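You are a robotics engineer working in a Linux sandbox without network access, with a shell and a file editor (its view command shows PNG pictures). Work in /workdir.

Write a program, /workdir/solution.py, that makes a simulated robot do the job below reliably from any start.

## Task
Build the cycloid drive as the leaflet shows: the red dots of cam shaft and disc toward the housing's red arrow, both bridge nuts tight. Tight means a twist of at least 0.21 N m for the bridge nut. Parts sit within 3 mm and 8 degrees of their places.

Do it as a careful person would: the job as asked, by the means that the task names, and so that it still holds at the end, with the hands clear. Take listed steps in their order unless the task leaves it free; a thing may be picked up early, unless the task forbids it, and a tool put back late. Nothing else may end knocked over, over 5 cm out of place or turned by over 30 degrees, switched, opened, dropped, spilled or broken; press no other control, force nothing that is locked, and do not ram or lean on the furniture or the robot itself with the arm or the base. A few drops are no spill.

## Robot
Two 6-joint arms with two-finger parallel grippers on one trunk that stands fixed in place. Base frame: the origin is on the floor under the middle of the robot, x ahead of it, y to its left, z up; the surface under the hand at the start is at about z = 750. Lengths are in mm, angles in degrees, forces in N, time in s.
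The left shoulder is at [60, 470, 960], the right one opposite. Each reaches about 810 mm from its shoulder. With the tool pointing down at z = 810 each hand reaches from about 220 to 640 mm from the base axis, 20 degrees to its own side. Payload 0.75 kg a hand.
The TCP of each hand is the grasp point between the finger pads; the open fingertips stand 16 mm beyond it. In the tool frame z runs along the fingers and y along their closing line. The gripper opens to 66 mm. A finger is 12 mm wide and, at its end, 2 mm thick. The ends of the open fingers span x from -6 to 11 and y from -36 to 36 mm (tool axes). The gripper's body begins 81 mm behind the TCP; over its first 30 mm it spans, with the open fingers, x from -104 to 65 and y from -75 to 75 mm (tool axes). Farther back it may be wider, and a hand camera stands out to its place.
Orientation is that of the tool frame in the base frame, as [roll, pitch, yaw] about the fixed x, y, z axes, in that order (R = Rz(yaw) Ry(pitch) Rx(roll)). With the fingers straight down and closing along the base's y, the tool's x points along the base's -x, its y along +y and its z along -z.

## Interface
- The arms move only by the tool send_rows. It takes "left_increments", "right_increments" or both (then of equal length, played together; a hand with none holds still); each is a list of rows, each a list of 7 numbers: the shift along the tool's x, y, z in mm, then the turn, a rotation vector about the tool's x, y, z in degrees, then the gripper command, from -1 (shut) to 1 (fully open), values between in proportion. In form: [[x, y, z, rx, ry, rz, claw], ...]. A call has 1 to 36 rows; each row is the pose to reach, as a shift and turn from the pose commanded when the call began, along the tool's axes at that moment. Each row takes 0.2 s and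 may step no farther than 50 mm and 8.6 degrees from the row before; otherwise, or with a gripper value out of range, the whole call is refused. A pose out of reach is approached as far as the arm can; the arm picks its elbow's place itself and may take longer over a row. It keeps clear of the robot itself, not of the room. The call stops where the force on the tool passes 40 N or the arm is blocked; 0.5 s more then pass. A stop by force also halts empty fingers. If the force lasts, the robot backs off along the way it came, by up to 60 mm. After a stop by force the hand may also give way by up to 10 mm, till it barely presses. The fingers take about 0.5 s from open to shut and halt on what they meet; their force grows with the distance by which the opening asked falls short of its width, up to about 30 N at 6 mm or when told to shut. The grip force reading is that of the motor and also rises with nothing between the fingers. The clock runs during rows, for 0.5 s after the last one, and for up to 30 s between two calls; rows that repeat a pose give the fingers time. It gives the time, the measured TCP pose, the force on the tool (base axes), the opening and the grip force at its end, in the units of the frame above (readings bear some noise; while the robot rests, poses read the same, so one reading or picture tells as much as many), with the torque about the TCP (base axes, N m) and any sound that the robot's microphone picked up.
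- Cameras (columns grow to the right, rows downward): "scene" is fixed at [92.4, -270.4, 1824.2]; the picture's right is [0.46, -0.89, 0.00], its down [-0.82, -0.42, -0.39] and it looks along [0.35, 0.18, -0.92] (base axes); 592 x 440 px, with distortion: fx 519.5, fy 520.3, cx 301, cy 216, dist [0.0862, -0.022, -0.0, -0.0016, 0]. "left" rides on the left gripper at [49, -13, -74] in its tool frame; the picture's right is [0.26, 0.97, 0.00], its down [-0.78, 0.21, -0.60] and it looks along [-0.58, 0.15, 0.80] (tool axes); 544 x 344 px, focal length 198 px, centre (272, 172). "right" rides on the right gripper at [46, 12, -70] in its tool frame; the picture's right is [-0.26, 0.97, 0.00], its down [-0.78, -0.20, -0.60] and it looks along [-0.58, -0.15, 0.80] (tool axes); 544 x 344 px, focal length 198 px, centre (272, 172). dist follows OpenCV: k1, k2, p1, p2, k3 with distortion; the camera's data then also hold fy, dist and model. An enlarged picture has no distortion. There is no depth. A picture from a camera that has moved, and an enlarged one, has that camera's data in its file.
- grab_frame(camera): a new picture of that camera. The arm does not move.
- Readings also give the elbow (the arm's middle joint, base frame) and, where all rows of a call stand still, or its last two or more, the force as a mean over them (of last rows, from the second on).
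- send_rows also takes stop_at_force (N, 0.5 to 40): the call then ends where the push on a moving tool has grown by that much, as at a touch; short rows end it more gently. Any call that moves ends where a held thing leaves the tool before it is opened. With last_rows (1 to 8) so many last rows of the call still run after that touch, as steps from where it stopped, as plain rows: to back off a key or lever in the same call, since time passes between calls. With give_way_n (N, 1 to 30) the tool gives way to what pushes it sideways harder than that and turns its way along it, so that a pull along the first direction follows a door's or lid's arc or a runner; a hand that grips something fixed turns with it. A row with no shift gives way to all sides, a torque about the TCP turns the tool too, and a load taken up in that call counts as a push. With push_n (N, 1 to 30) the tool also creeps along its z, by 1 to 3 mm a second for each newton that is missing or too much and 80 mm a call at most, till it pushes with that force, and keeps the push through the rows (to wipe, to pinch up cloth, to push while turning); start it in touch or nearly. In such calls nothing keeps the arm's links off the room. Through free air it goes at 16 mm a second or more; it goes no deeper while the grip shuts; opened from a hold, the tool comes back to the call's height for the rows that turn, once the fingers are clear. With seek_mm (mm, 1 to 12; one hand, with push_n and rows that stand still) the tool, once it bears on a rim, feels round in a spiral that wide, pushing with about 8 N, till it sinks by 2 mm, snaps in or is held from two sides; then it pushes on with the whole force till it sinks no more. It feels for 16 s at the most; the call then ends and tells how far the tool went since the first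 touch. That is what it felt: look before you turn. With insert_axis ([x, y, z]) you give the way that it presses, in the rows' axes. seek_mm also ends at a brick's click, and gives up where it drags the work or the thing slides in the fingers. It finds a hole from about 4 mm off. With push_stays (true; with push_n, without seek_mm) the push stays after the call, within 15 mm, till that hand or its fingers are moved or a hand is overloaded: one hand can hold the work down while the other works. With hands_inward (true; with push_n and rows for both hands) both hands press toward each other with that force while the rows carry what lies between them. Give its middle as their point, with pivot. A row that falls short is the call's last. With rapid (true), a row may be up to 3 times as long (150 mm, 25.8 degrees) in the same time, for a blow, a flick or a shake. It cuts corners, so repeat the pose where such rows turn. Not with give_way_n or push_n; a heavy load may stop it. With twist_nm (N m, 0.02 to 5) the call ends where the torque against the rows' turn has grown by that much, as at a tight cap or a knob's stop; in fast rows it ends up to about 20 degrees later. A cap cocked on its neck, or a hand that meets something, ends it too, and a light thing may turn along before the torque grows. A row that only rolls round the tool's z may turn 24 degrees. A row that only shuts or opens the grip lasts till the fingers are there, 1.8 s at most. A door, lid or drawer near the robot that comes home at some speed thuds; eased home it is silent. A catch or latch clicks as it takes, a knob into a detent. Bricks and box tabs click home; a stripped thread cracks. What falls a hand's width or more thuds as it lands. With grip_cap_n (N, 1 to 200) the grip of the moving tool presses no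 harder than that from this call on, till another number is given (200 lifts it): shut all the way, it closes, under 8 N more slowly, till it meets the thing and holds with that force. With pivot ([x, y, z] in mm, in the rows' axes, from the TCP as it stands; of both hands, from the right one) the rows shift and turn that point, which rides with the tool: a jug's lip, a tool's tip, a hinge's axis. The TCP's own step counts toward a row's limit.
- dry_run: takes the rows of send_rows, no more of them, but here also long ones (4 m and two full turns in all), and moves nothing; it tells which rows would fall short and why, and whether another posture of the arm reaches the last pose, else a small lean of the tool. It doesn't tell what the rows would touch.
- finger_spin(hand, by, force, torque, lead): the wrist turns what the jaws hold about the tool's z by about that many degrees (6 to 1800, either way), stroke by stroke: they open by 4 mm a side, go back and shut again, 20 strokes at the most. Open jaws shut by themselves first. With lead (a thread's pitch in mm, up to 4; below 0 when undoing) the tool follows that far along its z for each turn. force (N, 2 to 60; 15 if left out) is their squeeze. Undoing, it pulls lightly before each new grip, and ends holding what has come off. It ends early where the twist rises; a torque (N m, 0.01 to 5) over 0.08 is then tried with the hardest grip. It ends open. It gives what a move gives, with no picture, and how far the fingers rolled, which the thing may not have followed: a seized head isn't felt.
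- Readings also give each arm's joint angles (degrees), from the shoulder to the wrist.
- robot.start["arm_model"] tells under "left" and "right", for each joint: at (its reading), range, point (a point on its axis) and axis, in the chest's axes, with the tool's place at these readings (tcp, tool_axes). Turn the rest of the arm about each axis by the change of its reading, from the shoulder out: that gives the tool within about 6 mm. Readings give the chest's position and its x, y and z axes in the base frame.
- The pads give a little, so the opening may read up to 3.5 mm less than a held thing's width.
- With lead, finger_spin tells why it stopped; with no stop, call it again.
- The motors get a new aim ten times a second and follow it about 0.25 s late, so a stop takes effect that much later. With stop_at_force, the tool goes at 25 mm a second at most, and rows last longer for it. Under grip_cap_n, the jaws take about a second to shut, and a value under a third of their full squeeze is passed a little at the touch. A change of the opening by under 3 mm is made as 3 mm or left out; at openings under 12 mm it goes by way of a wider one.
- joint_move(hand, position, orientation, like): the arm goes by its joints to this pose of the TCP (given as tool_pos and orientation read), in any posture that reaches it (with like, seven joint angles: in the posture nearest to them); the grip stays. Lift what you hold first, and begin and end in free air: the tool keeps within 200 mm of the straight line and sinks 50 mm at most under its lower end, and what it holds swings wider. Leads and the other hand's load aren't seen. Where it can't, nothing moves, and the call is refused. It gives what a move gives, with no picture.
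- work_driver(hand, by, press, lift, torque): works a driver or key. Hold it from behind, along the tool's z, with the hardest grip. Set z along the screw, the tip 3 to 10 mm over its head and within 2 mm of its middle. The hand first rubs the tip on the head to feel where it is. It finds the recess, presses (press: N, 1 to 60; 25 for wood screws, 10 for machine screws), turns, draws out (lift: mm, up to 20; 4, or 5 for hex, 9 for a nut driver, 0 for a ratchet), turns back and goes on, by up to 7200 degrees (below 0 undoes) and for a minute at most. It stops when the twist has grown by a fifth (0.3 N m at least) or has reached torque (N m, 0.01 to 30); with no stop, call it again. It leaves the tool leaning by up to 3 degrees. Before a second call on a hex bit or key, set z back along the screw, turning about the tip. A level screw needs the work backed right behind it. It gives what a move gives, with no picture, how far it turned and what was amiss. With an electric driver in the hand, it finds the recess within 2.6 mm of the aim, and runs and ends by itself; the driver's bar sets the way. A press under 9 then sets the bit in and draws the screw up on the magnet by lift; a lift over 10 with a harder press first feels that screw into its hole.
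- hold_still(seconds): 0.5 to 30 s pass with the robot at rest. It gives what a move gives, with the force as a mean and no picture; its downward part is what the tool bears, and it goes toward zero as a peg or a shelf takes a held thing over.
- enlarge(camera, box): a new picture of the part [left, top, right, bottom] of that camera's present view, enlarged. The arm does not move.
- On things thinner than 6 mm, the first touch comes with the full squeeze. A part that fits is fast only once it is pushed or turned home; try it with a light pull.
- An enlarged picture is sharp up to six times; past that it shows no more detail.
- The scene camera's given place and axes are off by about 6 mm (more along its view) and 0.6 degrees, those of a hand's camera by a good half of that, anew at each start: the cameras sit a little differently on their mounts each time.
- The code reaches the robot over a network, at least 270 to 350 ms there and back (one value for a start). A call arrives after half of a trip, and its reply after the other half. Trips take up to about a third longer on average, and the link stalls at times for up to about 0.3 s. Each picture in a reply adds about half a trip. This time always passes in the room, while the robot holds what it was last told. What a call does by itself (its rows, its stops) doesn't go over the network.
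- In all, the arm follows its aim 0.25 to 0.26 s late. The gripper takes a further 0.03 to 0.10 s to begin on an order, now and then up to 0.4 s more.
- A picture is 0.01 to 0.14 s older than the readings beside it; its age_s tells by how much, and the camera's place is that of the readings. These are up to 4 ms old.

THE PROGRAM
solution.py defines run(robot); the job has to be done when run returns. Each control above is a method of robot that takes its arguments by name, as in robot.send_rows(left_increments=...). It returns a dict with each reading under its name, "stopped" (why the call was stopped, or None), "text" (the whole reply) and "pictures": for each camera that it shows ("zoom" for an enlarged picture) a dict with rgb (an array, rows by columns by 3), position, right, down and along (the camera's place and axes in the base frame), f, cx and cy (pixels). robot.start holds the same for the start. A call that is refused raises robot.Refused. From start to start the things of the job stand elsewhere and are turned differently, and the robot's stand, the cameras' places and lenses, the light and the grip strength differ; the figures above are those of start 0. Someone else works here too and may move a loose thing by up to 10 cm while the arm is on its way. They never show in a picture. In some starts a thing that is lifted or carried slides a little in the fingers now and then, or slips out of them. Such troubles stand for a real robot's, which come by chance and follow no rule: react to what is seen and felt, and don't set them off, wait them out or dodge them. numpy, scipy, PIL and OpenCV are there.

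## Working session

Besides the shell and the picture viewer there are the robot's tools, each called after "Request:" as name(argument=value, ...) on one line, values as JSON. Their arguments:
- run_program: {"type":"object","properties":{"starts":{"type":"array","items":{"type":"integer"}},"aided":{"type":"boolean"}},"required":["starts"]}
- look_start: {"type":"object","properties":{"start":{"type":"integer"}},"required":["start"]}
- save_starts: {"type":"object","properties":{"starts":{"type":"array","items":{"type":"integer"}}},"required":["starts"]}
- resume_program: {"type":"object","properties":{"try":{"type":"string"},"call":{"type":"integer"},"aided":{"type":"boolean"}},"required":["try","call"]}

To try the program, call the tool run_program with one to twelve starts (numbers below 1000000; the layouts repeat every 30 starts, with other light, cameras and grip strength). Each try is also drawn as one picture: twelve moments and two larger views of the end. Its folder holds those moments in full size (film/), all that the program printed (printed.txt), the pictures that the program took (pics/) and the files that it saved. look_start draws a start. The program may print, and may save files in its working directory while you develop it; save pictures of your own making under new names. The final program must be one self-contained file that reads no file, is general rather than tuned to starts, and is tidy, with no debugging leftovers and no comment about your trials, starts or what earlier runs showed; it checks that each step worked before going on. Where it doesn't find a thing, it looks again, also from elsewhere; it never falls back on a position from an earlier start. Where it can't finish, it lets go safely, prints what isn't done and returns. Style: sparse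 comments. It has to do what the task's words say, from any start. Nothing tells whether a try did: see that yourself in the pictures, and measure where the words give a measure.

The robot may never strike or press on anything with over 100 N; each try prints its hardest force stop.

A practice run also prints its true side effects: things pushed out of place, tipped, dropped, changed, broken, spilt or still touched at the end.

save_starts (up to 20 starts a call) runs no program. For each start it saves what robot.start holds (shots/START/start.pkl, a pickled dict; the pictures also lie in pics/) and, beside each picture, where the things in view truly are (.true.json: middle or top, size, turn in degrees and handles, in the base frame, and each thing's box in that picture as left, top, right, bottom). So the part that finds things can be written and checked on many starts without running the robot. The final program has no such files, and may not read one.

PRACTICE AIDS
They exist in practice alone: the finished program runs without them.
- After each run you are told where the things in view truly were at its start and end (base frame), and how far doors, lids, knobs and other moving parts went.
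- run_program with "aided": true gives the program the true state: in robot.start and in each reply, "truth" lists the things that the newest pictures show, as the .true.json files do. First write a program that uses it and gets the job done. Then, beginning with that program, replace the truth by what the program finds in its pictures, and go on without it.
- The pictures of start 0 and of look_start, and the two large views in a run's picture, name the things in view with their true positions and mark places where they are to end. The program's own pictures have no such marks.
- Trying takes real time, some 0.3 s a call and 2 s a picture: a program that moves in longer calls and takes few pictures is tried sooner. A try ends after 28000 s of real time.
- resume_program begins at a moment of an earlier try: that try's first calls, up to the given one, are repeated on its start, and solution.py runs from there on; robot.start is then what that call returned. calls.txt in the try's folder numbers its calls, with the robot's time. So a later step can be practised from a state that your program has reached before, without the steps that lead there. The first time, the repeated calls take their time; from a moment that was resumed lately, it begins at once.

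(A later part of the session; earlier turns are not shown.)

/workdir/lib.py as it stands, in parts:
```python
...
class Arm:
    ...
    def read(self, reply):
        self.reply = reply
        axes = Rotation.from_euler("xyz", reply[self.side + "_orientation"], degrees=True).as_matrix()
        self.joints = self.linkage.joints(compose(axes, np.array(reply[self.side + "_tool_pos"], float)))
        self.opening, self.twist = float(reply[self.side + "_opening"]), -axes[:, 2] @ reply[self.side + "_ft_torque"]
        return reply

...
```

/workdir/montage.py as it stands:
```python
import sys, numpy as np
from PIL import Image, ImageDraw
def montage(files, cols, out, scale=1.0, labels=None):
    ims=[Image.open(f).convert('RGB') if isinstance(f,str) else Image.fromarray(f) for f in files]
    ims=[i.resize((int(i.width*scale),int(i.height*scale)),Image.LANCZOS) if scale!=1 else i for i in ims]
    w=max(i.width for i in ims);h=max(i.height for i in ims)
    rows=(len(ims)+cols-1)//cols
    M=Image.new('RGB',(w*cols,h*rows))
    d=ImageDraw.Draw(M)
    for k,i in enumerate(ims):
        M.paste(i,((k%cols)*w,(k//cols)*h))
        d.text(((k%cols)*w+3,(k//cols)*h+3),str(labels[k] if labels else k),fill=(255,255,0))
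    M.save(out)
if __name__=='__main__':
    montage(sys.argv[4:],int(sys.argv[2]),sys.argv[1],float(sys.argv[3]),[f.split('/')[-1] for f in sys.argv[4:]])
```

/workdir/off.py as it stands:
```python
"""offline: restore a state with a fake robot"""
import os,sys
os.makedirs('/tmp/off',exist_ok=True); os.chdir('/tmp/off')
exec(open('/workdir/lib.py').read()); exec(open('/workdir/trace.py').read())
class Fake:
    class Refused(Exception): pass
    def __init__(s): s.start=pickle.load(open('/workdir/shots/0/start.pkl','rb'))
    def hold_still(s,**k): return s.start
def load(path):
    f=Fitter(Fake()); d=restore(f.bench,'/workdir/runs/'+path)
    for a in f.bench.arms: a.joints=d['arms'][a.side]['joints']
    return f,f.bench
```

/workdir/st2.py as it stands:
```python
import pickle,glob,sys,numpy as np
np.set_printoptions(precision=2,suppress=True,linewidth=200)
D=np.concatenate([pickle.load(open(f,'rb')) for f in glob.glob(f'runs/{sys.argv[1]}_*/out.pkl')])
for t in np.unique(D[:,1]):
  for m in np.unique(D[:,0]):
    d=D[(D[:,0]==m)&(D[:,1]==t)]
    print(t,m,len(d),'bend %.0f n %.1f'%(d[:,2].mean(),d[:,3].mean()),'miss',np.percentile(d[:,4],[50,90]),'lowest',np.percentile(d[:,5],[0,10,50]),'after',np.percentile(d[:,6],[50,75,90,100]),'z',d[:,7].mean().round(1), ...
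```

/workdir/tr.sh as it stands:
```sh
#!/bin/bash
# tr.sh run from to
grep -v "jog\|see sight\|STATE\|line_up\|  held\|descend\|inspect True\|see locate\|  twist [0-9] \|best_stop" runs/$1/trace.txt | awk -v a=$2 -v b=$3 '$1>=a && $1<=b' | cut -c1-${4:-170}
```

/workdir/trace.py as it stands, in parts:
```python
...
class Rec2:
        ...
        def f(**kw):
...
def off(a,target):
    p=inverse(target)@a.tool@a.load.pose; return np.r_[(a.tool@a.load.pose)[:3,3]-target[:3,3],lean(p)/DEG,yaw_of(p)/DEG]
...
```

Request:
run_program(starts=[8,9,11,18,20,21], aided=true)

```text
start 8: the program ran to its end; ended at 1945 s after 1126 calls; force stops 0; side effects: none; picture: runs/038_start8/film.png
truly, at the start (base frame, mm): drive housing middle [462.0, -126.0, 786.0], turned 28.0 degrees; ring pin middle [386.0, 90.0, 771.0], turned -135.0 degrees; ring pin middle [585.0, 191.0, 771.0], turned 119.0 degrees; ring pin middle [421.0, 103.0, 771.0], turned -86.0 degrees; ring pin middle [387.0, 146.0, 771.0], turned 177.0 degrees; ring pin middle [459.0, 271.0, 763.0], turned -57.0 degrees; ring pin middle [515.0, 111.0, 771.0], turned 83.0 degrees; ring pin middle [438.0, 189.0, 771.0], turned 129.0 degrees; ring pin middle [535.0, 190.0, 771.0], turned -44.0 degrees; ring pin middle [494.0, 150.0, 771.0], turned 16.0 degrees; cam shaft middle [601.0, 60.0, 786.0], turned 93.0 degrees; bronze bush middle [493.0, 13.0, 765.0], turned 143.0 degrees; lobed disc middle [468.0, -363.0, 768.0], turned 100.0 degrees; output flange middle [488.0, -507.0, 779.0], turned -6.0 degrees; bridge plate middle [559.0, -415.0, 770.0], turned -84.0 degrees; bridge nut middle [562.0, 241.0, 765.0], turned -146.0 degrees
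truly, at the end (base frame, mm): drive housing middle [462.0, -126.0, 786.0], turned 28.0 degrees; ring pin middle [429.0, 23.0, 771.0], turned -139.0 degrees; ring pin middle [585.0, 191.0, 771.0], turned 119.0 degrees; ring pin middle [421.0, 103.0, 771.0], turned -86.0 degrees; ring pin middle [387.0, 146.0, 771.0], turned 177.0 degrees; ring pin middle [459.0, 271.0, 763.0], turned -57.0 degrees; ring pin middle [515.0, 111.0, 771.0], turned 83.0 degrees; ring pin middle [438.0, 189.0, 771.0], turned 129.0 degrees; ring pin middle [535.0, 190.0, 771.0], turned -44.0 degrees; ring pin middle [494.0, 150.0, 771.0], turned 16.0 degrees; cam shaft middle [601.0, 60.0, 786.0], turned 93.0 degrees; lobed disc middle [468.0, -363.0, 768.0], turned 100.0 degrees; output flange middle [488.0, -507.0, 779.0], turned -6.0 degrees; bridge plate middle [559.0, -415.0, 770.0], turned -84.0 degrees; bridge nut middle [562.0, 241.0, 765.0], turned -146.0 degrees; bridge nut middle [583.0, 130.0, 765.0], turned -90.0 degrees
Not done: the ring pins, the cam shaft, the bush, the disc, the flange, the bridge, the nuts; the ring pin could not be fitted.

start 9: the program ran to its end; ended at 1925 s after 937 calls; force stops 0; side effects: none; picture: runs/038_start9/film.png
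truly, at the start (base frame, mm): drive housing middle [479.0, -132.0, 786.0], turned 87.0 degrees; ring pin middle [446.0, 148.0, 771.0], turned 154.0 degrees; ring pin middle [407.0, 264.0, 771.0], turned 31.0 degrees; ring pin middle [497.0, 186.0, 771.0], turned -21.0 degrees; ring pin middle [534.0, 173.0, 771.0], turned 9.0 degrees; ring pin middle [525.0, 144.0, 771.0], turned -127.0 degrees; ring pin middle [566.0, 216.0, 771.0], turned 110.0 degrees; ring pin middle [478.0, 142.0, 771.0], turned 82.0 degrees; ring pin middle [601.0, 262.0, 771.0], turned 150.0 degrees; ring pin middle [389.0, 217.0, 771.0], turned 89.0 degrees; cam shaft middle [488.0, 81.0, 786.0], turned -158.0 degrees; bronze bush middle [608.0, 58.0, 764.0], turned -9.0 degrees; lobed disc middle [385.0, -322.0, 768.0], turned -160.0 degrees; output flange middle [442.0, -468.0, 779.0], turned -82.0 degrees; bridge plate middle [562.0, -435.0, 770.0], turned -97.0 degrees; bridge nut middle [591.0, 306.0, 765.0], turned 59.0 degrees
truly, at the end (base frame, mm): drive housing middle [479.0, -132.0, 786.0], turned 87.0 degrees; ring pin middle [454.0, -170.0, 781.0], turned 124.0 degrees; ring pin middle [438.0, -115.0, 781.0], turned 162.0 degrees; ring pin middle [512.0, -163.0, 781.0], turned -58.0 degrees; ring pin middle [459.0, -92.0, 781.0], turned -11.0 degrees; ring pin middle [524.0, -135.0, 781.0], turned -175.0 degrees; ring pin middle [484.0, -177.0, 781.0], turned 83.0 degrees; ring pin middle [489.0, -89.0, 781.0], turned -54.0 degrees; ring pin middle [515.0, -105.0, 781.0], turned 70.0 degrees; ring pin middle [436.0, -145.0, 781.0], turned 55.0 degrees; cam shaft middle [462.0, 102.0, 768.0], turned -134.0 degrees; bronze bush middle [608.0, 58.0, 764.0], turned -9.0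 degrees; lobed disc middle [386.0, -322.0, 768.0], turned -160.0 degrees; output flange middle [442.0, -468.0, 779.0], turned -82.0 degrees; bridge plate middle [563.0, -435.0, 770.0], turned -97.0 degrees; bridge nut middle [591.0, 306.0, 765.0], turned 59.0 degrees
Not done: the cam shaft, the bush, the disc, the flange, the bridge, the nuts; no cam shaft was found.

start 11: the program ran to its end; ended at 863 s after 434 calls; force stops 0; side effects: none; picture: runs/038_start11/film.png
truly, at the start (base frame, mm): drive housing middle [339.0, -74.0, 786.0], turned -91.0 degrees; ring pin middle [329.0, 185.0, 771.0], turned 107.0 degrees; ring pin middle [367.0, 153.0, 771.0], turned 162.0 degrees; ring pin middle [324.0, 283.0, 771.0], turned -152.0 degrees; ring pin middle [212.0, 236.0, 756.0], turned -91.0 degrees; ring pin middle [320.0, 140.0, 771.0], turned -76.0 degrees; ring pin middle [414.0, 144.0, 771.0], turned 114.0 degrees; ring pin middle [268.0, 221.0, 771.0], turned -147.0 degrees; ring pin middle [319.0, 323.0, 763.0], turned 128.0 degrees; ring pin middle [247.0, 145.0, 771.0], turned -52.0 degrees; cam shaft middle [247.0, 88.0, 786.0], turned 155.0 degrees; bronze bush middle [461.0, 124.0, 768.0], turned -5.0 degrees; lobed disc middle [333.0, -297.0, 768.0], turned 137.0 degrees; output flange middle [314.0, -454.0, 779.0], turned -131.0 degrees; bridge plate middle [431.0, -419.0, 770.0], turned -93.0 degrees; bridge nut middle [428.0, 306.0, 765.0], turned -106.0 degrees
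truly, at the end (base frame, mm): drive housing middle [339.0, -74.0, 786.0], turned -91.0 degrees; ring pin middle [294.0, -74.0, 781.0], turned 91.0 degrees; ring pin middle [304.0, -103.0, 781.0], turned 133.0 degrees; ring pin middle [331.0, -30.0, 781.0], turned 163.0 degrees; ring pin middle [206.0, 319.0, 756.0], turned 52.0 degrees; ring pin middle [381.0, -60.0, 781.0], turned -82.0 degrees; ring pin middle [381.0, -91.0, 781.0], turned 99.0 degrees; ring pin middle [362.0, -35.0, 781.0], turned -147.0 degrees; ring pin middle [330.0, -118.0, 781.0], turned -12.0 degrees; ring pin middle [304.0, -45.0, 781.0], turned -53.0 degrees; cam shaft middle [247.0, 88.0, 786.0], turned 155.0 degrees; bronze bush middle [461.0, 124.0, 768.0], turned -5.0 degrees; lobed disc middle [333.0, -297.0, 768.0], turned 137.0 degrees; output flange middle [314.0, -454.0, 779.0], turned -131.0 degrees; bridge plate middle [431.0, -419.0, 770.0], turned -93.0 degrees; bridge nut middle [428.0, 306.0, 765.0], turned -106.0 degrees
Not done: the ring pins, the cam shaft, the bush, the disc, the flange, the bridge, the nuts; no grip suits the ring pin.

start 18: the program ran to its end; ended at 2141 s after 1146 calls; force stops 0; side effects: none; picture: runs/038_start18/film.png
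truly, at the start (base frame, mm): drive housing middle [408.0, -87.0, 786.0], turned 15.0 degrees; ring pin middle [320.0, 309.0, 771.0], turned -179.0 degrees; ring pin middle [483.0, 165.0, 771.0], turned 117.0 degrees; ring pin middle [431.0, 254.0, 771.0], turned 119.0 degrees; ring pin middle [408.0, 168.0, 771.0], turned -140.0 degrees; ring pin middle [442.0, 323.0, 763.0], turned -66.0 degrees; ring pin middle [310.0, 240.0, 771.0], turned 149.0 degrees; ring pin middle [353.0, 305.0, 771.0], turned -106.0 degrees; ring pin middle [429.0, 289.0, 771.0], turned 43.0 degrees; ring pin middle [273.0, 236.0, 763.0], turned 127.0 degrees; cam shaft middle [324.0, 73.0, 786.0], turned -149.0 degrees; bronze bush middle [387.0, 124.0, 768.0], turned -74.0 degrees; lobed disc middle [300.0, -320.0, 768.0], turned 103.0 degrees; output flange middle [371.0, -453.0, 779.0], turned 35.0 degrees; bridge plate middle [457.0, -362.0, 770.0], turned -85.0 degrees; bridge nut middle [481.0, 294.0, 765.0], turned 82.0 degrees
truly, at the end (base frame, mm): drive housing middle [408.0, -87.0, 786.0], turned 15.0 degrees; ring pin middle [382.0, -51.0, 781.0], turned 151.0 degrees; ring pin middle [483.0, 165.0, 771.0], turned 117.0 degrees; ring pin middle [431.0, 254.0, 771.0], turned 119.0 degrees; ring pin middle [408.0, 168.0, 771.0], turned -140.0 degrees; ring pin middle [442.0, 323.0, 763.0], turned -66.0 degrees; ring pin middle [310.0, 240.0, 771.0], turned 149.0 degrees; ring pin middle [353.0, 19.0, 756.0], turned -135.0 degrees; ring pin middle [429.0, 289.0, 771.0], turned 43.0 degrees; ring pin middle [273.0, 236.0, 763.0], turned 127.0 degrees; cam shaft middle [324.0, 73.0, 786.0], turned -149.0 degrees; bronze bush middle [387.0, 124.0, 768.0], turned -74.0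 degrees; lobed disc middle [300.0, -320.0, 768.0], turned 103.0 degrees; output flange middle [371.0, -453.0, 779.0], turned 35.0 degrees; bridge plate middle [457.0, -362.0, 770.0], turned -85.0 degrees; bridge nut middle [481.0, 294.0, 765.0], turned 82.0 degrees
Not done: the ring pins, the cam shaft, the bush, the disc, the flange, the bridge, the nuts; the ring pin could not be fitted.

start 20: the program ran to its end; ended at 2133 s after 1158 calls; force stops 0; side effects: none; picture: runs/038_start20/film.png
truly, at the start (base frame, mm): drive housing middle [318.0, -152.0, 786.0], turned 60.0 degrees; ring pin middle [343.0, 252.0, 771.0], turned 174.0 degrees; ring pin middle [400.0, 146.0, 771.0], turned 161.0 degrees; ring pin middle [376.0, 269.0, 763.0], turned -53.0 degrees; ring pin middle [441.0, 271.0, 763.0], turned -84.0 degrees; ring pin middle [359.0, 90.0, 771.0], turned 11.0 degrees; ring pin middle [244.0, 160.0, 771.0], turned -15.0 degrees; ring pin middle [333.0, 103.0, 771.0], turned -4.0 degrees; ring pin middle [287.0, 136.0, 771.0], turned 111.0 degrees; bronze bush middle [459.0, 28.0, 768.0], turned 65.0 degrees; lobed disc middle [307.0, -379.0, 768.0], turned -12.0 degrees; output flange middle [325.0, -497.0, 779.0], turned -67.0 degrees; bridge plate middle [430.0, -421.0, 770.0], turned -82.0 degrees; bridge nut middle [288.0, 269.0, 759.0], turned 3.0 degrees; bridge nut middle [453.0, 100.0, 765.0], turned 153.0 degrees; leaflet middle [612.0, -91.0, 883.0], turned -89.0 degrees
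truly, at the end (base frame, mm): drive housing middle [318.0, -152.0, 786.0], turned 60.0 degrees; ring pin middle [343.0, 252.0, 771.0], turned 174.0 degrees; ring pin middle [353.0, -43.0, 756.0], turned 154.0 degrees; ring pin middle [376.0, 269.0, 763.0], turned -53.0 degrees; ring pin middle [441.0, 271.0, 763.0], turned -84.0 degrees; ring pin middle [359.0, 90.0, 771.0], turned 11.0 degrees; ring pin middle [244.0, 160.0, 771.0], turned -15.0 degrees; ring pin middle [333.0, 103.0, 771.0], turned -4.0 degrees; ring pin middle [287.0, 136.0, 771.0], turned 111.0 degrees; bronze bush middle [459.0, 28.0, 768.0], turned 65.0 degrees; lobed disc middle [307.0, -379.0, 768.0], turned -12.0 degrees; output flange middle [325.0, -497.0, 779.0], turned -67.0 degrees; bridge plate middle [430.0, -421.0, 770.0], turned -82.0 degrees; bridge nut middle [288.0, 269.0, 759.0], turned 3.0 degrees; bridge nut middle [453.0, 100.0, 765.0], turned 153.0 degrees; kitting board middle [360.0, -431.0, 757.0], turned -82.0 degrees
truly, parts that move: table scale tare button slides from 0 (shut) to 2 (open) mm: -0 at the start, -0 to -0 on the way, -0 at the end
Not done: the ring pins, the cam shaft, the bush, the disc, the flange, the bridge, the nuts; the ring pin could not be fitted.

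start 21: the program ran to its end; ended at 3235 s after 1697 calls; force stops 0; side effects: none; picture: runs/038_start21/film.png
truly, at the start (base frame, mm): drive housing middle [297.0, -68.0, 786.0], turned -108.0 degrees; ring pin middle [452.0, 245.0, 771.0], turned -53.0 degrees; ring pin middle [281.0, 209.0, 771.0], turned -167.0 degrees; ring pin middle [257.0, 374.0, 756.0], turned 15.0 degrees; ring pin middle [409.0, 201.0, 771.0], turned 179.0 degrees; ring pin middle [386.0, 238.0, 771.0], turned 135.0 degrees; ring pin middle [357.0, 216.0, 771.0], turned 1.0 degrees; ring pin middle [348.0, 374.0, 756.0], turned -9.0 degrees; ring pin middle [248.0, 297.0, 771.0], turned -93.0 degrees; ring pin middle [317.0, 359.0, 771.0], turned -179.0 degrees; cam shaft middle [315.0, 134.0, 786.0], turned 80.0 degrees; bronze bush middle [381.0, 113.0, 765.0], turned -111.0 degrees; lobed disc middle [308.0, -237.0, 768.0], turned -172.0 degrees; output flange middle [288.0, -422.0, 779.0], turned 97.0 degrees; bridge plate middle [435.0, -326.0, 770.0], turned -91.0 degrees; bridge nut middle [395.0, 369.0, 759.0], turned -93.0 degrees
truly, at the end (base frame, mm): drive housing middle [295.0, -69.0, 786.0], turned -108.0 degrees; ring pin middle [274.0, -108.0, 781.0], turned -99.0 degrees; ring pin middle [301.0, -24.0, 781.0], turned 115.0 degrees; ring pin middle [253.0, -86.0, 781.0], turned 148.0 degrees; ring pin middle [340.0, -67.0, 781.0], turned 72.0 degrees; ring pin middle [328.0, -39.0, 781.0], turned -20.0 degrees; ring pin middle [304.0, -112.0, 781.0], turned 111.0 degrees; ring pin middle [271.0, -31.0, 781.0], turned -111.0 degrees; ring pin middle [252.0, -55.0, 781.0], turned 164.0 degrees; bronze bush middle [292.0, -68.0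, 786.0], turned 35.0 degrees; lobed disc middle [292.0, -69.0, 786.0], turned -108.0 degrees; output flange middle [294.0, -69.0, 799.0], turned 162.0 degrees; bridge plate middle [295.0, -69.0, 807.0], turned 72.0 degrees; bridge nut middle [274.0, -133.0, 820.0], turned -44.0 degrees; bridge nut middle [315.0, -4.0, 820.0], turned -49.0 degrees; kitting board middle [365.0, -324.0, 757.0], turned -91.0 degrees
The drive is built and both nuts are tight.
```

```bash
cd /workdir; grep -h "FORCED" runs/038*/trace.txt | cut -c1-110; ./tr.sh 038_start8 330 480 150 | tail -24
```

```text
   329 #164 FORCED DROP ring pin 6 20 [319. 321. 869.] [([329.0, 185.0, 771.0], 0), ([367.0, 153.0, 771.0], 0)
   396 #201 FORCED DROP ring pin 18 21 [416. -40. 862.] [([382.0, -51.0, 781.0], 0), ([483.0, 165.0, 771.0], 0
   410 #194 FORCED DROP ring pin 14 18 [ 280. -115.  869.] [([343.0, 252.0, 771.0], 0), ([353.0, -43.0, 756.0]
   370 #193 FORCED DROP ring pin 10 18 [328.  49. 879.] [([452.0, 245.0, 771.0], 0), ([281.0, 209.0, 771.0], 0
   588 #313 FORCED DROP ring pin 8 20 [452. 204. 875.] [([453.0, 243.0, 771.0], 0), ([303.0, -24.0, 781.0], 0)
   991 #502 FORCED DROP cam shaft 32 36 [293. -64. 898.] [([298.0, -53.0, 804.0], 0)]
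  1129 #583 FORCED DROP bush 9 14 [333.  -1. 868.] [([384.0, 151.0, 768.0], 180)]
  1450 #756 FORCED DROP lobed disc 15 19 [291. -67. 867.] [([373.0, -138.0, 775.0], 22)]
  2026 #1067 FORCED DROP output flange 6 21 [ 289. -423.  886.] [([292.0, -430.0, 779.0], 16)]
  2170 #1142 FORCED DROP bridge plate 12 16 [324. -89. 865.] [([387.0, -178.0, 761.0], 4)]
  2326 #1222 FORCED DROP bridge nut 18 24 [361.  51. 870.] [([395.0, 369.0, 759.0], 10), ([337.0, 109.0, 762.0
  2422 #1268 FORCED DROP bridge nut 21 28 [262. 185. 881.] [([395.0, 369.0, 759.0], 9), ([260.0, 152.0, 765.0]
   326 #163 FORCED DROP ring pin 12 19 [459. -90. 876.] [([429.0, 23.0, 771.0], 0), ([585.0, 191.0, 771.0], 0)
   743 #360 FORCED DROP ring pin 6 16 [375. -48. 875.] [([454.0, -170.0, 781.0], 0), ([438.0, -115.0, 781.0], 
   873 #423 FORCED DROP ring pin 8 16 [410. -78. 871.] [([454.0, -170.0, 781.0], 0), ([438.0, -115.0, 781.0], 
  1335 #642 FORCED DROP cam shaft 7 31 [487.  69. 926.] [([462.0, 102.0, 768.0], 86)]
   337 #174   locate (array([ 0.02,  0.07, -8.56]), 3.4) ring pin yaw 49.9 
   337 #174   confirm True
   369 #193   locate (array([-0.14, -0.26, -8.33]), 2.5) ring pin yaw 50.3 
   369 #193   confirm True
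   400 #212   locate (array([-0.11, -0.52, -8.12]), 2.1) ring pin yaw 50.4 
   400 #212   confirm True
   433 #231   locate (array([-0.12, -0.62, -8.1 ]), 1.9) ring pin yaw 50.5 
   433 #231   confirm True
   464 #250   locate (array([-0.08, -0.49, -8.16]), 2.4) ring pin yaw 50.5 
   464 #250   confirm True
```

```bash
cd /workdir; for s in 8 18 20; do grep "see locate" runs/038_start$s/trace.txt | sed -n '1,9p' | cut -c1-120; echo; done; ./tr.sh 038_start11 300 900 150 | grep -v "enter\|press\|seat \|insert\|locate\|confirm\|wiggle\|level" | tail -22
```

```text
   326 #165   see locate ring pin k2 sc 0.30 sh 0.65 d [0. 0. 0. 0. 0. 0.]
   329 #168   see locate ring pin k4 sc 0.31 sh 0.64 d [0. 0. 0. 0. 0. 0.]
   334 #171   see locate ring pin k6 sc 0.66 sh 0.60 d [ 0.26 -1.3  -8.98  1.51  0.76  0.12]
   337 #174   see locate ring pin k8 sc 0.67 sh 0.63 d [ 0.07 -0.01 -8.56 -0.44 -3.4   0.4 ]
   355 #184   see locate ring pin k10 sc 0.29 sh 0.65 d [0. 0. 0. 0. 0. 0.]
   361 #187   see locate ring pin k12 sc 0.68 sh 0.60 d [-0.91 -0.97 -8.85  1.44 -1.28  0.14]
   365 #190   see locate ring pin k14 sc 0.66 sh 0.60 d [ 0.27 -1.23 -9.06  1.6   0.72  0.14]
   369 #193   see locate ring pin k16 sc 0.69 sh 0.63 d [-0.3  -0.01 -8.33 -0.31 -2.46  0.05]
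   387 #203   see locate ring pin k18 sc 0.28 sh 0.62 d [0. 0. 0. 0. 0. 0.]

   370 #188   see locate ring pin k6 sc 0.79 sh 0.74 d [ 0.07 -0.06 -0.02 -0.23  0.12 -0.06]
   396 #203   see locate ring pin k9 sc 0.40 sh 0.64 d [0. 0. 0. 0. 0. 0.]
   399 #206   see locate ring pin k11 sc 0.31 sh 0.62 d [0. 0. 0. 0. 0. 0.]
   404 #209   see locate ring pin k13 sc 0.61 sh 0.59 d [-1.67  0.1  -9.89 -0.18 -1.13 -0.01]
   408 #212   see locate ring pin k15 sc 0.73 sh 0.61 d [ 0.02  0.31 -9.45 -1.67  0.94 -0.15]
   436 #223   see locate ring pin k17 sc 0.30 sh 0.64 d [0. 0. 0. 0. 0. 0.]
   443 #226   see locate ring pin k19 sc 0.64 sh 0.61 d [-0.58 -1.06 -9.29  1.22 -0.96  0.05]
   447 #229   see locate ring pin k21 sc 0.64 sh 0.60 d [ 0.82 -1.14 -9.43  1.42  0.65 -0.16]
   451 #232   see locate ring pin k23 sc 0.69 sh 0.61 d [-0.78 -0.05 -8.68 -0.14 -1.73 -0.03]

   410 #196   see locate ring pin k11 sc 0.26 sh 0.65 d [0. 0. 0. 0. 0. 0.]
   413 #199   see locate ring pin k13 sc 0.17 sh 0.75 d [0. 0. 0. 0. 0. 0.]
   417 #202   see locate ring pin k15 sc 0.17 sh 0.76 d [0. 0. 0. 0. 0. 0.]
   424 #205   see locate ring pin k17 sc 0.63 sh 0.58 d [  0.86   1.57 -10.08  -0.86   0.85  -0.07]
   450 #216   see locate ring pin k19 sc 0.18 sh 0.71 d [0. 0. 0. 0. 0. 0.]
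   456 #219   see locate ring pin k21 sc 0.65 sh 0.58 d [-1.01 -1.49 -9.84  1.23 -0.7   0.07]
   460 #222   see locate ring pin k23 sc 0.67 sh 0.59 d [ 0.89 -1.02 -9.65  0.78  1.22 -0.01]
   464 #225   see locate ring pin k25 sc 0.61 sh 0.58 d [-1.71  0.4  -9.91 -0.49 -1.2  -0.26]
   485 #235   see locate ring pin k27 sc 0.19 sh 0.76 d [0. 0. 0. 0. 0. 0.]

   655 #341   any_grip 17.7 left width 12 at [ 1.  0. 16.] hand tilt 45
   665 #344   see grip ring pin k38 sc 0.19 sh 0.51 d [0. 0. 0. 0. 0. 0.]
   665 #344   grip left ring pin [212. 235. 756.] lean 90 tilt 45 None F[-5.  4.  3.] op19.0
   698 #362   sweep 9 views
   698 #362   collect ['ring pin'] [(278, 362, 756, 90, 0.63), (206, 319, 756, 90, 0.64)]
   698 #362   search_near ring pin [212.39 235.13 756.  ]
   710 #366   study ring pin k39 n2 sc 0.79 [280.58 359.17 755.82] lean 89.8 d [ 2.73 -2.75 -0.24 -0.15  0.2  -1.48]
   710 #366   any_grip 19.4 left width 12 at [-2.  0. 15.] hand tilt 0
   718 #369   see grip ring pin k41 sc 0.67 sh 1.00 d [ 1.22  0.06  0.9  -0.04  0.06  0.03]
   726 #373   grip left ring pin [281. 359. 756.] lean 90 tilt 90 [-0.09  0.72 -0.59  0.25 -0.4  -0.19] F[-2. -1.  3.] op10.5
   745 #381   set_down [390.  77. 764.] 90 0
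   756 #385   study ring pin k43 n2 sc 0.67 [387.44  90.43 763.62] lean 91.5 d [-2.51 -0.4  -0.03 -1.54 -1.6  -0.26]
   756 #385   any_grip 10.7 left width 12 at [ 1.  0. 16.] hand tilt 52
   762 #388   see grip ring pin k45 sc 0.87 sh 1.00 d [ 3.52 -0.54  0.82  0.13  0.    0.6 ]
   770 #392   grip left ring pin [387.  90. 764.] lean 90 tilt 38 [ 0.55 -0.5   0.19  0.68 -0.14 -0.06] F[-1.  2.  3.] op10.5
   778 #394   inspect False [ 4.76  0.36 17.7 ] [ 0.45 -0.03 -0.89]
   856 #431   study ring pin k53 n2 sc 0.68 [205.85 317.19 755.72] lean 90.0 d [-0.02 -1.67 -0.28 -0.08  0.07  0.88]
   856 #431   any_grip 22.4 left width 12 at [ 0. -0. 15.] hand tilt 28
   856 #432   BARRED [215.05 310.12 767.03]
   856 #432   any_grip inf left width 12 at [ 0.  0. 16.] hand tilt 90
   856 #432   install raised Unfinished('no grip suits the ring pin')
   862 #434 END {'shaft': -114, 'disc': -132, 'flange': -40}
```

```bash
cd /workdir; ./tr.sh 038_start9 1330 1700 150 | grep -v "collect.*\[\]$" | head -20; ./tr.sh 038_start21 985 2900 140 | grep -v "enter\|press\|seat \|insert\|wiggle\|see grip\|collect.*\[\]$\|stroke\|grip_again\|sweep\|locate" | cut -c1-130
```

```text
  1335 #642 FORCED DROP cam shaft 7 31 [487.  69. 926.] [([462.0, 102.0, 768.0], 86)]
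  1335 #642   insert raised Stopped('dropped')
  1376 #667   sweep 12 views
  1376 #667   search_near cam shaft [486.96  72.61 940.21]
  1566 #782   sweep 57 views
  1566 #782   collect ['bridge plate'] [(564, -437, 770, 0, 0.96)]
  1566 #782   collect ['lobed disc'] [(388, -324, 768, 0, 0.84)]
  1566 #782   collect ['output flange'] [(444, -469, 779, 0, 0.83)]
  1566 #782   collect ['bush', 'bridge nut'] [(610, 59, 766, 29, 0.76), (595, 306, 766, 0, 0.82), (476, 259, 766, 0, 0.71)]
  1566 #782   collect ['stand'] [(450, 114, 761, 0, 0.62)]
  1609 #787   study cam shaft k81 n2 sc 0.33 [389.22 272.46 762.18] lean 91.7 d [-0.04 -0.   -0.   -0.01  0.68  0.02]
  1622 #791   study cam shaft k83 n2 sc 0.28 [384.06 270.75 764.02] lean 93.3 d [-0.31 -0.05 -0.02 -1.06  5.86  0.35]
   991 #502 FORCED DROP cam shaft 32 36 [293. -64. 898.] [([298.0, -53.0, 804.0], 0)]
  1002 #513   confirm False
  1048 #538   study cam shaft k78 n2 sc 0.77 [300.39 -52.91 801.07] lean 0.4 d [-0.21  0.15  0.24 -0.58 -0.1  -0.96]
  1048 #538   collect ['cam shaft'] [(300, -53, 804, 0, 0.71)]
  1048 #538   search_near cam shaft [295.15 -66.83 902.33]
  1056 #542   study cam shaft k80 n2 sc 0.76 [300.28 -52.98 801.15] lean 0.4 d [-0.17 -0.26 -2.5  -0.39  0.11 -0.04]
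  1056 #542   any_grip 0.3 right width 10 at [ 0.  0. 42.] hand tilt 0
  1069 #549   grip right cam shaft [300. -53. 804.] lean 0 tilt 0 [-0.1  -0.63  0.26  0.57 -0.6   0.26] F[-3. -6.  2.] op8.9
  1085 #559   level True 1.0
  1091 #563   confirm
  1091 #563   install DONE cam shaft cpu 117
  1106 #570   study bush k90 n2 sc 0.85 [380.65 111.99 763.56] lean 28.7 d [ 0.39  0.56 -2.18 -0.53 -0.31 -0.21]
  1106 #570   any_grip 1.9 left width 30 at [-0. -0. 10.] hand tilt 22
  1120 #577   grip left bush [381. 112. 766.] lean 29 tilt 7 [-0.31  0.34 -0.88 -0.06 -0.02 -0.13] F[0. 0. 6.] op29.0
  1124 #579 SOUND heard: thud
  1129 #583 FORCED DROP bush 9 14 [333.  -1. 868.] [([384.0, 151.0, 768.0], 180)]
  1165 #604   search_near bush [334.95   0.3  882.91]
  1325 #703   collect ['bridge plate'] [(432, -327, 770, 0, 0.92)]
  1325 #703   collect ['lobed disc'] [(306, -237, 768, 0, 0.73)]
  1325 #703   collect ['output flange'] [(285, -422, 779, 0, 0.76)]
  1325 #703   collect ['bush', 'bridge nut'] [(385, 152, 768, 0, 0.88), (394, 369, 759, 11, 0.87), (418, 305, 766, 0, 0.83)]
  1325 #703   collect ['stand'] [(295, 165, 761, 0, 0.74)]
  1325 #703   search bush
  1358 #707   study bush k93 n2 sc 0.75 [384.27 150.13 764.28] lean 0.7 d [-0.29 -1.55 -3.32  0.06 -0.69  1.06]
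  1358 #707   any_grip 1.2 left width 30 at [-0.  0. 10.] hand tilt 7
  1372 #714   grip left bush [384. 150. 768.] lean 0 tilt 7 [ 0.63 -0.61 -0.55 -0.4  -0.24  0.26] F[-3.  3.  3.] op29.0
  1401 #731   level True 0.3
  1406 #735   confirm
  1406 #735   install DONE bush cpu 157
  1423 #742   study lobed disc k103 n2 sc 0.89 [ 306.43 -235.98  767.31] lean 0.2 d [  0.72   0.67  -0.69  -0.09  -0.23 -89.91]
  1423 #742   any_grip 0.3 right width 38.8 at [ 0.  0. 14.] hand tilt 0
  1439 #750   grip right lobed disc [ 306. -236.  768.] lean 0 tilt 0 [ 0.66 -0.36  1.37  0.19 -0.6  -0.11] F[ 4.  4. -0.] op38.0
  1450 #756 FORCED DROP lobed disc 15 19 [291. -67. 867.] [([373.0, -138.0, 775.0], 22)]
  1461 #767   confirm False
  1506 #794   search_near lobed disc [289.69 -73.26 876.28]
  1691 #903   collect ['bridge plate'] [(433, -326, 770, 0, 0.9)]
  1707 #907   study lobed disc k114 n2 sc 0.30 [ 370.98 -137.36  758.59] lean 9.0 d [0. 0. 0. 0. 0. 0.]
  1707 #907   collect ['output flange'] [(285, -422, 779, 0, 0.8)]
  1707 #907   collect ['bush', 'bridge nut'] [(418, 305, 766, 0, 0.86), (394, 368, 759, 11, 0.86)]
  1707 #907   collect ['stand'] [(296, 165, 761, 0, 0.8)]
  1902 #1010   collect ['bridge plate'] [(432, -327, 770, 0, 0.83)]
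  1919 #1015   study lobed disc k116 n2 sc 0.62 [ 371.51 -138.28  773.69] lean 22.2 d [  -0.47    0.29    9.89  -36.3    19.32 -12
  1919 #1015   collect ['lobed disc'] [(372, -138, 775, 22, 0.41)]
  1919 #1015   collect ['output flange'] [(285, -423, 779, 0, 0.8)]
  1919 #1015   collect ['bush', 'bridge nut'] [(394, 369, 759, 11, 0.86), (418, 304, 766, 0, 0.84)]
  1919 #1015   collect ['stand'] [(294, 163, 761, 0, 0.81)]
  1919 #1015   search lobed disc
  1939 #1019   study lobed disc k118 n2 sc 0.85 [ 371.31 -138.17  773.91] lean 22.4 d [-0.24  0.11 -0.8  16.21 -5.06 41.63]
  1939 #1019   any_grip 1.0 right width 38.8 at [ 0.  0. 14.] hand tilt 22
  1955 #1027   grip right lobed disc [ 371. -138.  775.] lean 22 tilt 0 [ 0.42  0.76  0.88  0.45 -0.48 -0.05] F[ 0.  0. -0.] op38.
  1974 #1038   level True 0.3
  1978 #1042   confirm
  1978 #1042   install DONE lobed disc cpu 215
  1989 #1048   study output flange k128 n2 sc 0.81 [ 285.56 -421.73  779.32] lean 0.2 d [ 0.72  1.05  0.07 -0.15 -0.08 -0.02]
  2004 #1054   see align_flange output flange k130 sc 0.84 sh 1.00 d [ 0.66 -0.7  -0.05 -0.09 -0.43  0.  ]
  2004 #1054   see align_flange output flange k131 sc 0.87 sh 1.00 d [ 0.93 -0.78  0.55 -0.08 -0.48  0.  ]
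  2004 #1054   see align_flange output flange k132 sc 0.90 sh 1.00 d [ 0.06 -0.01 -0.02  0.06 -0.21  0.  ]
  2004 #1054   flange yaw 6.7 k133 [ -8.  -1.  28.  10.  -4.  -3.   0. -17. -21. -27. -22. -25. -20. -25. -25. -27. -23. -21. -20.
  2004 #1054   any_grip 0.2 right width 28 at [ 0.  0. 30.] hand tilt 0
  2018 #1061   grip right output flange [ 286. -422.  779.] lean 0 tilt 0 [-0.05  0.57 -0.97  0.06 -1.04 -0.38] F[-2.  0.  1.] op2
  2026 #1067 FORCED DROP output flange 6 21 [ 289. -423.  886.] [([292.0, -430.0, 779.0], 16)]
  2060 #1085   collect ['output flange'] [(289, -431, 779, 15, 0.77)]
  2060 #1085   search_near output flange [ 284.79 -422.89  900.55]
  2069 #1089   study output flange k137 n2 sc 0.81 [ 289.28 -430.16  778.82] lean 15.6 d [-0.04  1.    0.29  0.31  0.65  0.01]
  2084 #1095   see align_flange output flange k139 sc 0.79 sh 1.00 d [ 1.14 -1.14 -0.42  0.01 -0.24 -0.06]
  2084 #1095   see align_flange output flange k140 sc 0.77 sh 1.00 d [ 0.97 -0.86 -0.1  -0.06 -0.18 -0.04]
  2084 #1095   see align_flange output flange k141 sc 0.90 sh 1.00 d [-0.05 -0.24  0.43  0.18  0.11 -0.  ]
  2084 #1095   flange yaw 8.9 k142 [  5.  -8.  19.  58.  14.  10.  23.  21. -30. -18. -19. -13. -21. -14. -11.   1.  -2.   1.   3.
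  2084 #1095   any_grip 0.7 right width 28 at [-0.  0. 30.] hand tilt 16
  2099 #1102   grip right output flange [ 289. -430.  779.] lean 16 tilt 0 [-0.27 -0.29 -0.88 -0.09 -1.1  -0.14] F[-4. -1.  2.] op
  2122 #1115   level True 0.1
  2127 #1119   confirm
  2127 #1119   install DONE output flange cpu 224
  2147 #1129   study bridge plate k153 n2 sc 0.90 [ 432.63 -326.38  769.99] lean 0.4 d [ 0.75  0.46 -0.01 -0.23 -0.34  0.24]
  2147 #1129   any_grip 3.5 right width 45.2 at [-0.  0.  4.] hand tilt 0
  2160 #1136   grip right bridge plate [ 433. -326.  770.] lean 0 tilt 0 [-0.83 -0.16 -1.17  0.16  0.06 -0.34] F[-5. -2.  4.] op45
  2165 #1138 SOUND heard: thud
  2170 #1142 FORCED DROP bridge plate 12 16 [324. -89. 865.] [([387.0, -178.0, 761.0], 4)]
  2221 #1173   collect ['bridge plate'] [(385, -179, 762, 5, 0.95)]
  2221 #1173   search_near bridge plate [322.19 -94.88 878.99]
  2246 #1182   study bridge plate k156 n2 sc 0.92 [ 385.92 -178.92  760.8 ] lean 4.4 d [ 0.56  0.32 -1.23  0.38  0.56  0.12]
  2246 #1182   any_grip 4.8 right width 45.2 at [-0. -0.  4.] hand tilt 18
  2262 #1189   grip right bridge plate [ 386. -179.  761.] lean 4 tilt 14 [-0.07 -0.63 -0.32  0.17 -0.04  0.02] F[0. 1. 6.] op45.5
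  2280 #1198   level True 0.9
  2284 #1200   level True 0.4
  2289 #1204   confirm
  2289 #1204   install DONE bridge plate cpu 231
  2302 #1209   study bridge nut k165 n2 sc 0.89 [417.93 304.3  767.06] lean 1.3 d [ 0.07 -0.08  1.56 -1.   -0.77 -0.2 ]
  2302 #1209   any_grip 0.6 left width 30.5 at [-2.  1.  8.] hand tilt 0
  2315 #1216   grip left bridge nut [418. 304. 766.] lean 0 tilt 0 [-0.49  0.33 -1.29 -0.16 -0.33  0.22] F[-0. -0.  5.] op29.7
  2326 #1222 FORCED DROP bridge nut 18 24 [361.  51. 870.] [([395.0, 369.0, 759.0], 10), ([337.0, 109.0, 762.0], 160)]
  2373 #1249   collect ['bridge nut'] [(394, 369, 759, 11, 0.86), (336, 111, 758, 7, 0.66)]
  2373 #1249   search_near bridge nut [358.9   51.3  880.82]
  2390 #1254   study bridge nut k168 n2 sc 0.77 [335.59 109.71 762.5 ] lean 161.1 d [  -0.97   -3.84   18.75 -159.89    6.31   -9.
  2390 #1254   any_grip 24.0 left width 30.5 at [ 0. -1.  9.] hand tilt 36
  2409 #1262   grip left bridge nut [336. 110. 762.] lean 161 tilt 128 [ 1.15  0.27  0.6   0.22 -0.19 -0.15] F[-2.  1.  5.] op29.4
  2417 #1264 SOUND heard: thud
  2422 #1268 FORCED DROP bridge nut 21 28 [262. 185. 881.] [([395.0, 369.0, 759.0], 9), ([260.0, 152.0, 765.0], 0)]
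  2422 #1268   set_down raised Stopped('dropped')
  2466 #1298   collect ['bridge nut'] [(394, 369, 759, 11, 0.86), (258, 152, 766, 0, 0.79)]
  2466 #1298   search_near bridge nut [255.63 192.43 895.9 ]
  2477 #1302   study bridge nut k171 n2 sc 0.88 [258.56 151.91 766.7 ] lean 1.4 d [ 0.63 -0.25  1.2  -1.08 -0.84 -0.24]
  2477 #1302   any_grip 0.7 left width 30.5 at [-2.  1.  8.] hand tilt 0
  2490 #1309   grip left bridge nut [259. 152. 766.] lean 0 tilt 0 [ 0.54 -0.03 -0.93 -0.24 -0.37 -0.03] F[-0.  2.  4.] op29.4
  2521 #1323   start_thread True 39 [-1.63  1.75  4.94  0.55 82.09] F[  1.  -2. -17.] op29.0
  2525 #1327   confirm
  2536 #1331   study bridge nut k178 n2 sc 0.84 [393.82 368.23 760.54] lean 10.0 d [ 0.22 -0.26  1.74  0.85 -1.29  0.19]
  2536 #1331   any_grip 5.5 left width 30.5 at [-2.  0.  8.] hand tilt 10
  2550 #1338   grip left bridge nut [394. 368. 759.] lean 10 tilt 0 [ 0.02  0.34 -0.66  0.03 -0.13  0.08] F[-1.  1.  6.] op30.0
  2567 #1346   set_down [270.  60. 750.] 0 0
  2575 #1350   study bridge nut k182 n2 sc 0.90 [270.23  58.74 758.27] lean 1.2 d [-0.44  0.    0.77 -1.1  -0.36 -0.07]
  2575 #1350   any_grip 1.0 right width 30.5 at [ 1. -1.  8.] hand tilt 0
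  2595 #1358   grip right bridge nut [270.  59. 758.] lean 0 tilt 0 [-0.99  0.7  -0.88  0.33  0.69  0.08] F[ -4. -11.   2.] op29.0
  2628 #1369   start_thread True 42 [-2.61 -0.99  5.52  0.8  60.16] F[  1.   4. -22.] op29.0
  2632 #1373   confirm
  2632 #1373   install DONE bridge nut cpu 253
  2651 #1380   grip right bridge nut [ 272. -133.  825.] lean 0 tilt 0 [-0.73  0.5  -1.49  0.53 -0.31  0.09] F[-0. -2.  7.] op29.0
```

```bash
cd /workdir; cat > v1.py <<'EOF'
exec(open('/workdir/off.py').read())
import json,glob
def views_of(run,lo,hi,b=None):
    """views from the saved pictures of calls lo..hi"""
    out=[]
    for p in sorted(glob.glob(f'/workdir/runs/{run}/pics/*.json'),key=lambda s:int(os.path.basename(s).split('_')[0]) if os.path.basename(s)[0].isdigit() else 0):
        n=os.path.basename(p)
        if 'true' in n or 'scene' in n or not lo<=int(n.split('_')[0])<=hi: continue
        out.append((p,json.load(open(p))))
    return out
EOF
python3 - <<'EOF'
import glob,json
fs=sorted(glob.glob('/workdir/runs/038_start9/pics/65*'))[:8]; print(fs); print(open([f for f in fs if f.endswith('json')][0]).read()[:500])
EOF
sed -n 640,668p runs/038_start9/calls.txt | cut -c1-100 | head -8; grep -n "def \|View(" st2.py | head
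```

```text
['/workdir/runs/038_start9/pics/650_zoom.json', '/workdir/runs/038_start9/pics/650_zoom.png', '/workdir/runs/038_start9/pics/659_zoom.json', '/workdir/runs/038_start9/pics/659_zoom.png']
{"position": [473.3, -272.5, 817.9], "right": [0.8906, -0.4335, 0.1371], "down": [-0.1493, 0.006, 0.9887], "along": [-0.4295, -0.9011, -0.0594], "f": 731.8, "cx": 294.2, "cy": 284.8, "age_s": 0.034}
640 1333.8 s send_rows
641 1334.9 s joint_move
642 1335.3 s grab_frame
643 1338.0 s send_rows
644 1338.5 s enlarge
645 1340.8 s send_rows
646 1341.2 s enlarge
647 1344.8 s send_rows
```

```bash
cd /workdir; ls runs/038_start9/pics | grep png | sort -n | tr '\n' ' ' | cut -c1-2000 | tail -c 700; ls runs/038_start9/pics | wc -l; sed -n 648,670p runs/038_start9/calls.txt | tr '\n' ';'
```

```text
 324_zoom.png 327_zoom.png 331_zoom.png 339_zoom.png 349_zoom.png 361_zoom.png 362_zoom.png 372_zoom.png 375_zoom.png 380_zoom.png 386_zoom.png 397_zoom.png 407_scene.png 409_zoom.png 411_zoom.png 413_zoom.png 415_zoom.png 417_zoom.png 419_zoom.png 421_zoom.png 423_zoom.png 426_zoom.png 428_zoom.png 430_zoom.png 433_zoom.png 435_zoom.png 438_zoom.png 440_zoom.png 444_zoom.png 451_zoom.png 461_zoom.png 472_scene.png 474_zoom.png 476_zoom.png 478_zoom.png 480_zoom.png 482_zoom.png 484_zoom.png 486_zoom.png 488_zoom.png 491_zoom.png 493_zoom.png 495_zoom.png 497_zoom.png 499_zoom.png 503_zoom.png 510_zoom.png 520_zoom.png 527_zoom.png 528_zoom.png 535_zoom.png 538_zoom.png 542_zoom.png 549_zoo
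656
648 1345.2 s enlarge;649 1347.1 s send_rows;650 1347.4 s enlarge;651 1350.2 s send_rows;652 1350.5 s enlarge;653 1354.6 s send_rows;654 1358.3 s send_rows;655 1358.6 s enlarge;656 1361.1 s send_rows;657 1361.5 s enlarge;658 1364.0 s send_rows;659 1364.5 s enlarge;660 1368.1 s send_rows;661 1368.5 s enlarge;662 1370.7 s send_rows;663 1371.1 s enlarge;664 1373.7 s send_rows;665 1374.0 s enlarge;666 1376.3 s send_rows;667 1376.7 s enlarge;668 1381.7 s send_rows;669 1382.1 s enlarge;670 1384.5 s send_rows;
```

```bash
cd /workdir; python3 montage.py v/m.png 3 0.62 runs/038_start9/pics/{647,650,659}_zoom.png $(ls runs/038_start9/pics/*_zoom.png | sort -t/ -k4 -n | awk -F'[/_]' '$5>660' | head -9) 2>&1 | tail -1; ls runs/038_start9/pics/*.png | sort -t/ -k4 -n | awk -F'[/_]' '$5>600' | head -60 | sed 's/.*pics.//; s/_zoom.png//' | tr '\n' ' '
```

```text
FileNotFoundError: [Errno 2] No such file or directory: 'runs/038_start9/pics/647_zoom.png'
606 612 613 625 626 632 635 638 640 643 650 659 666 667 676 679 682 684 688 699_scene.png 701 703 705 707 709 712 714 716 718 720 722 724 726 728 730 732 734 736 738 740 743 745 747 749 751 753 755 757 759 761 763 765 767 769 772 774 776 778 780 782 
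```

```bash
cd /workdir; python3 montage.py v/m.png 4 0.55 runs/038_start9/pics/{701,703,705,707,709,712,714,716,718,720,722,724}_zoom.png
```

```text
(no output)
```

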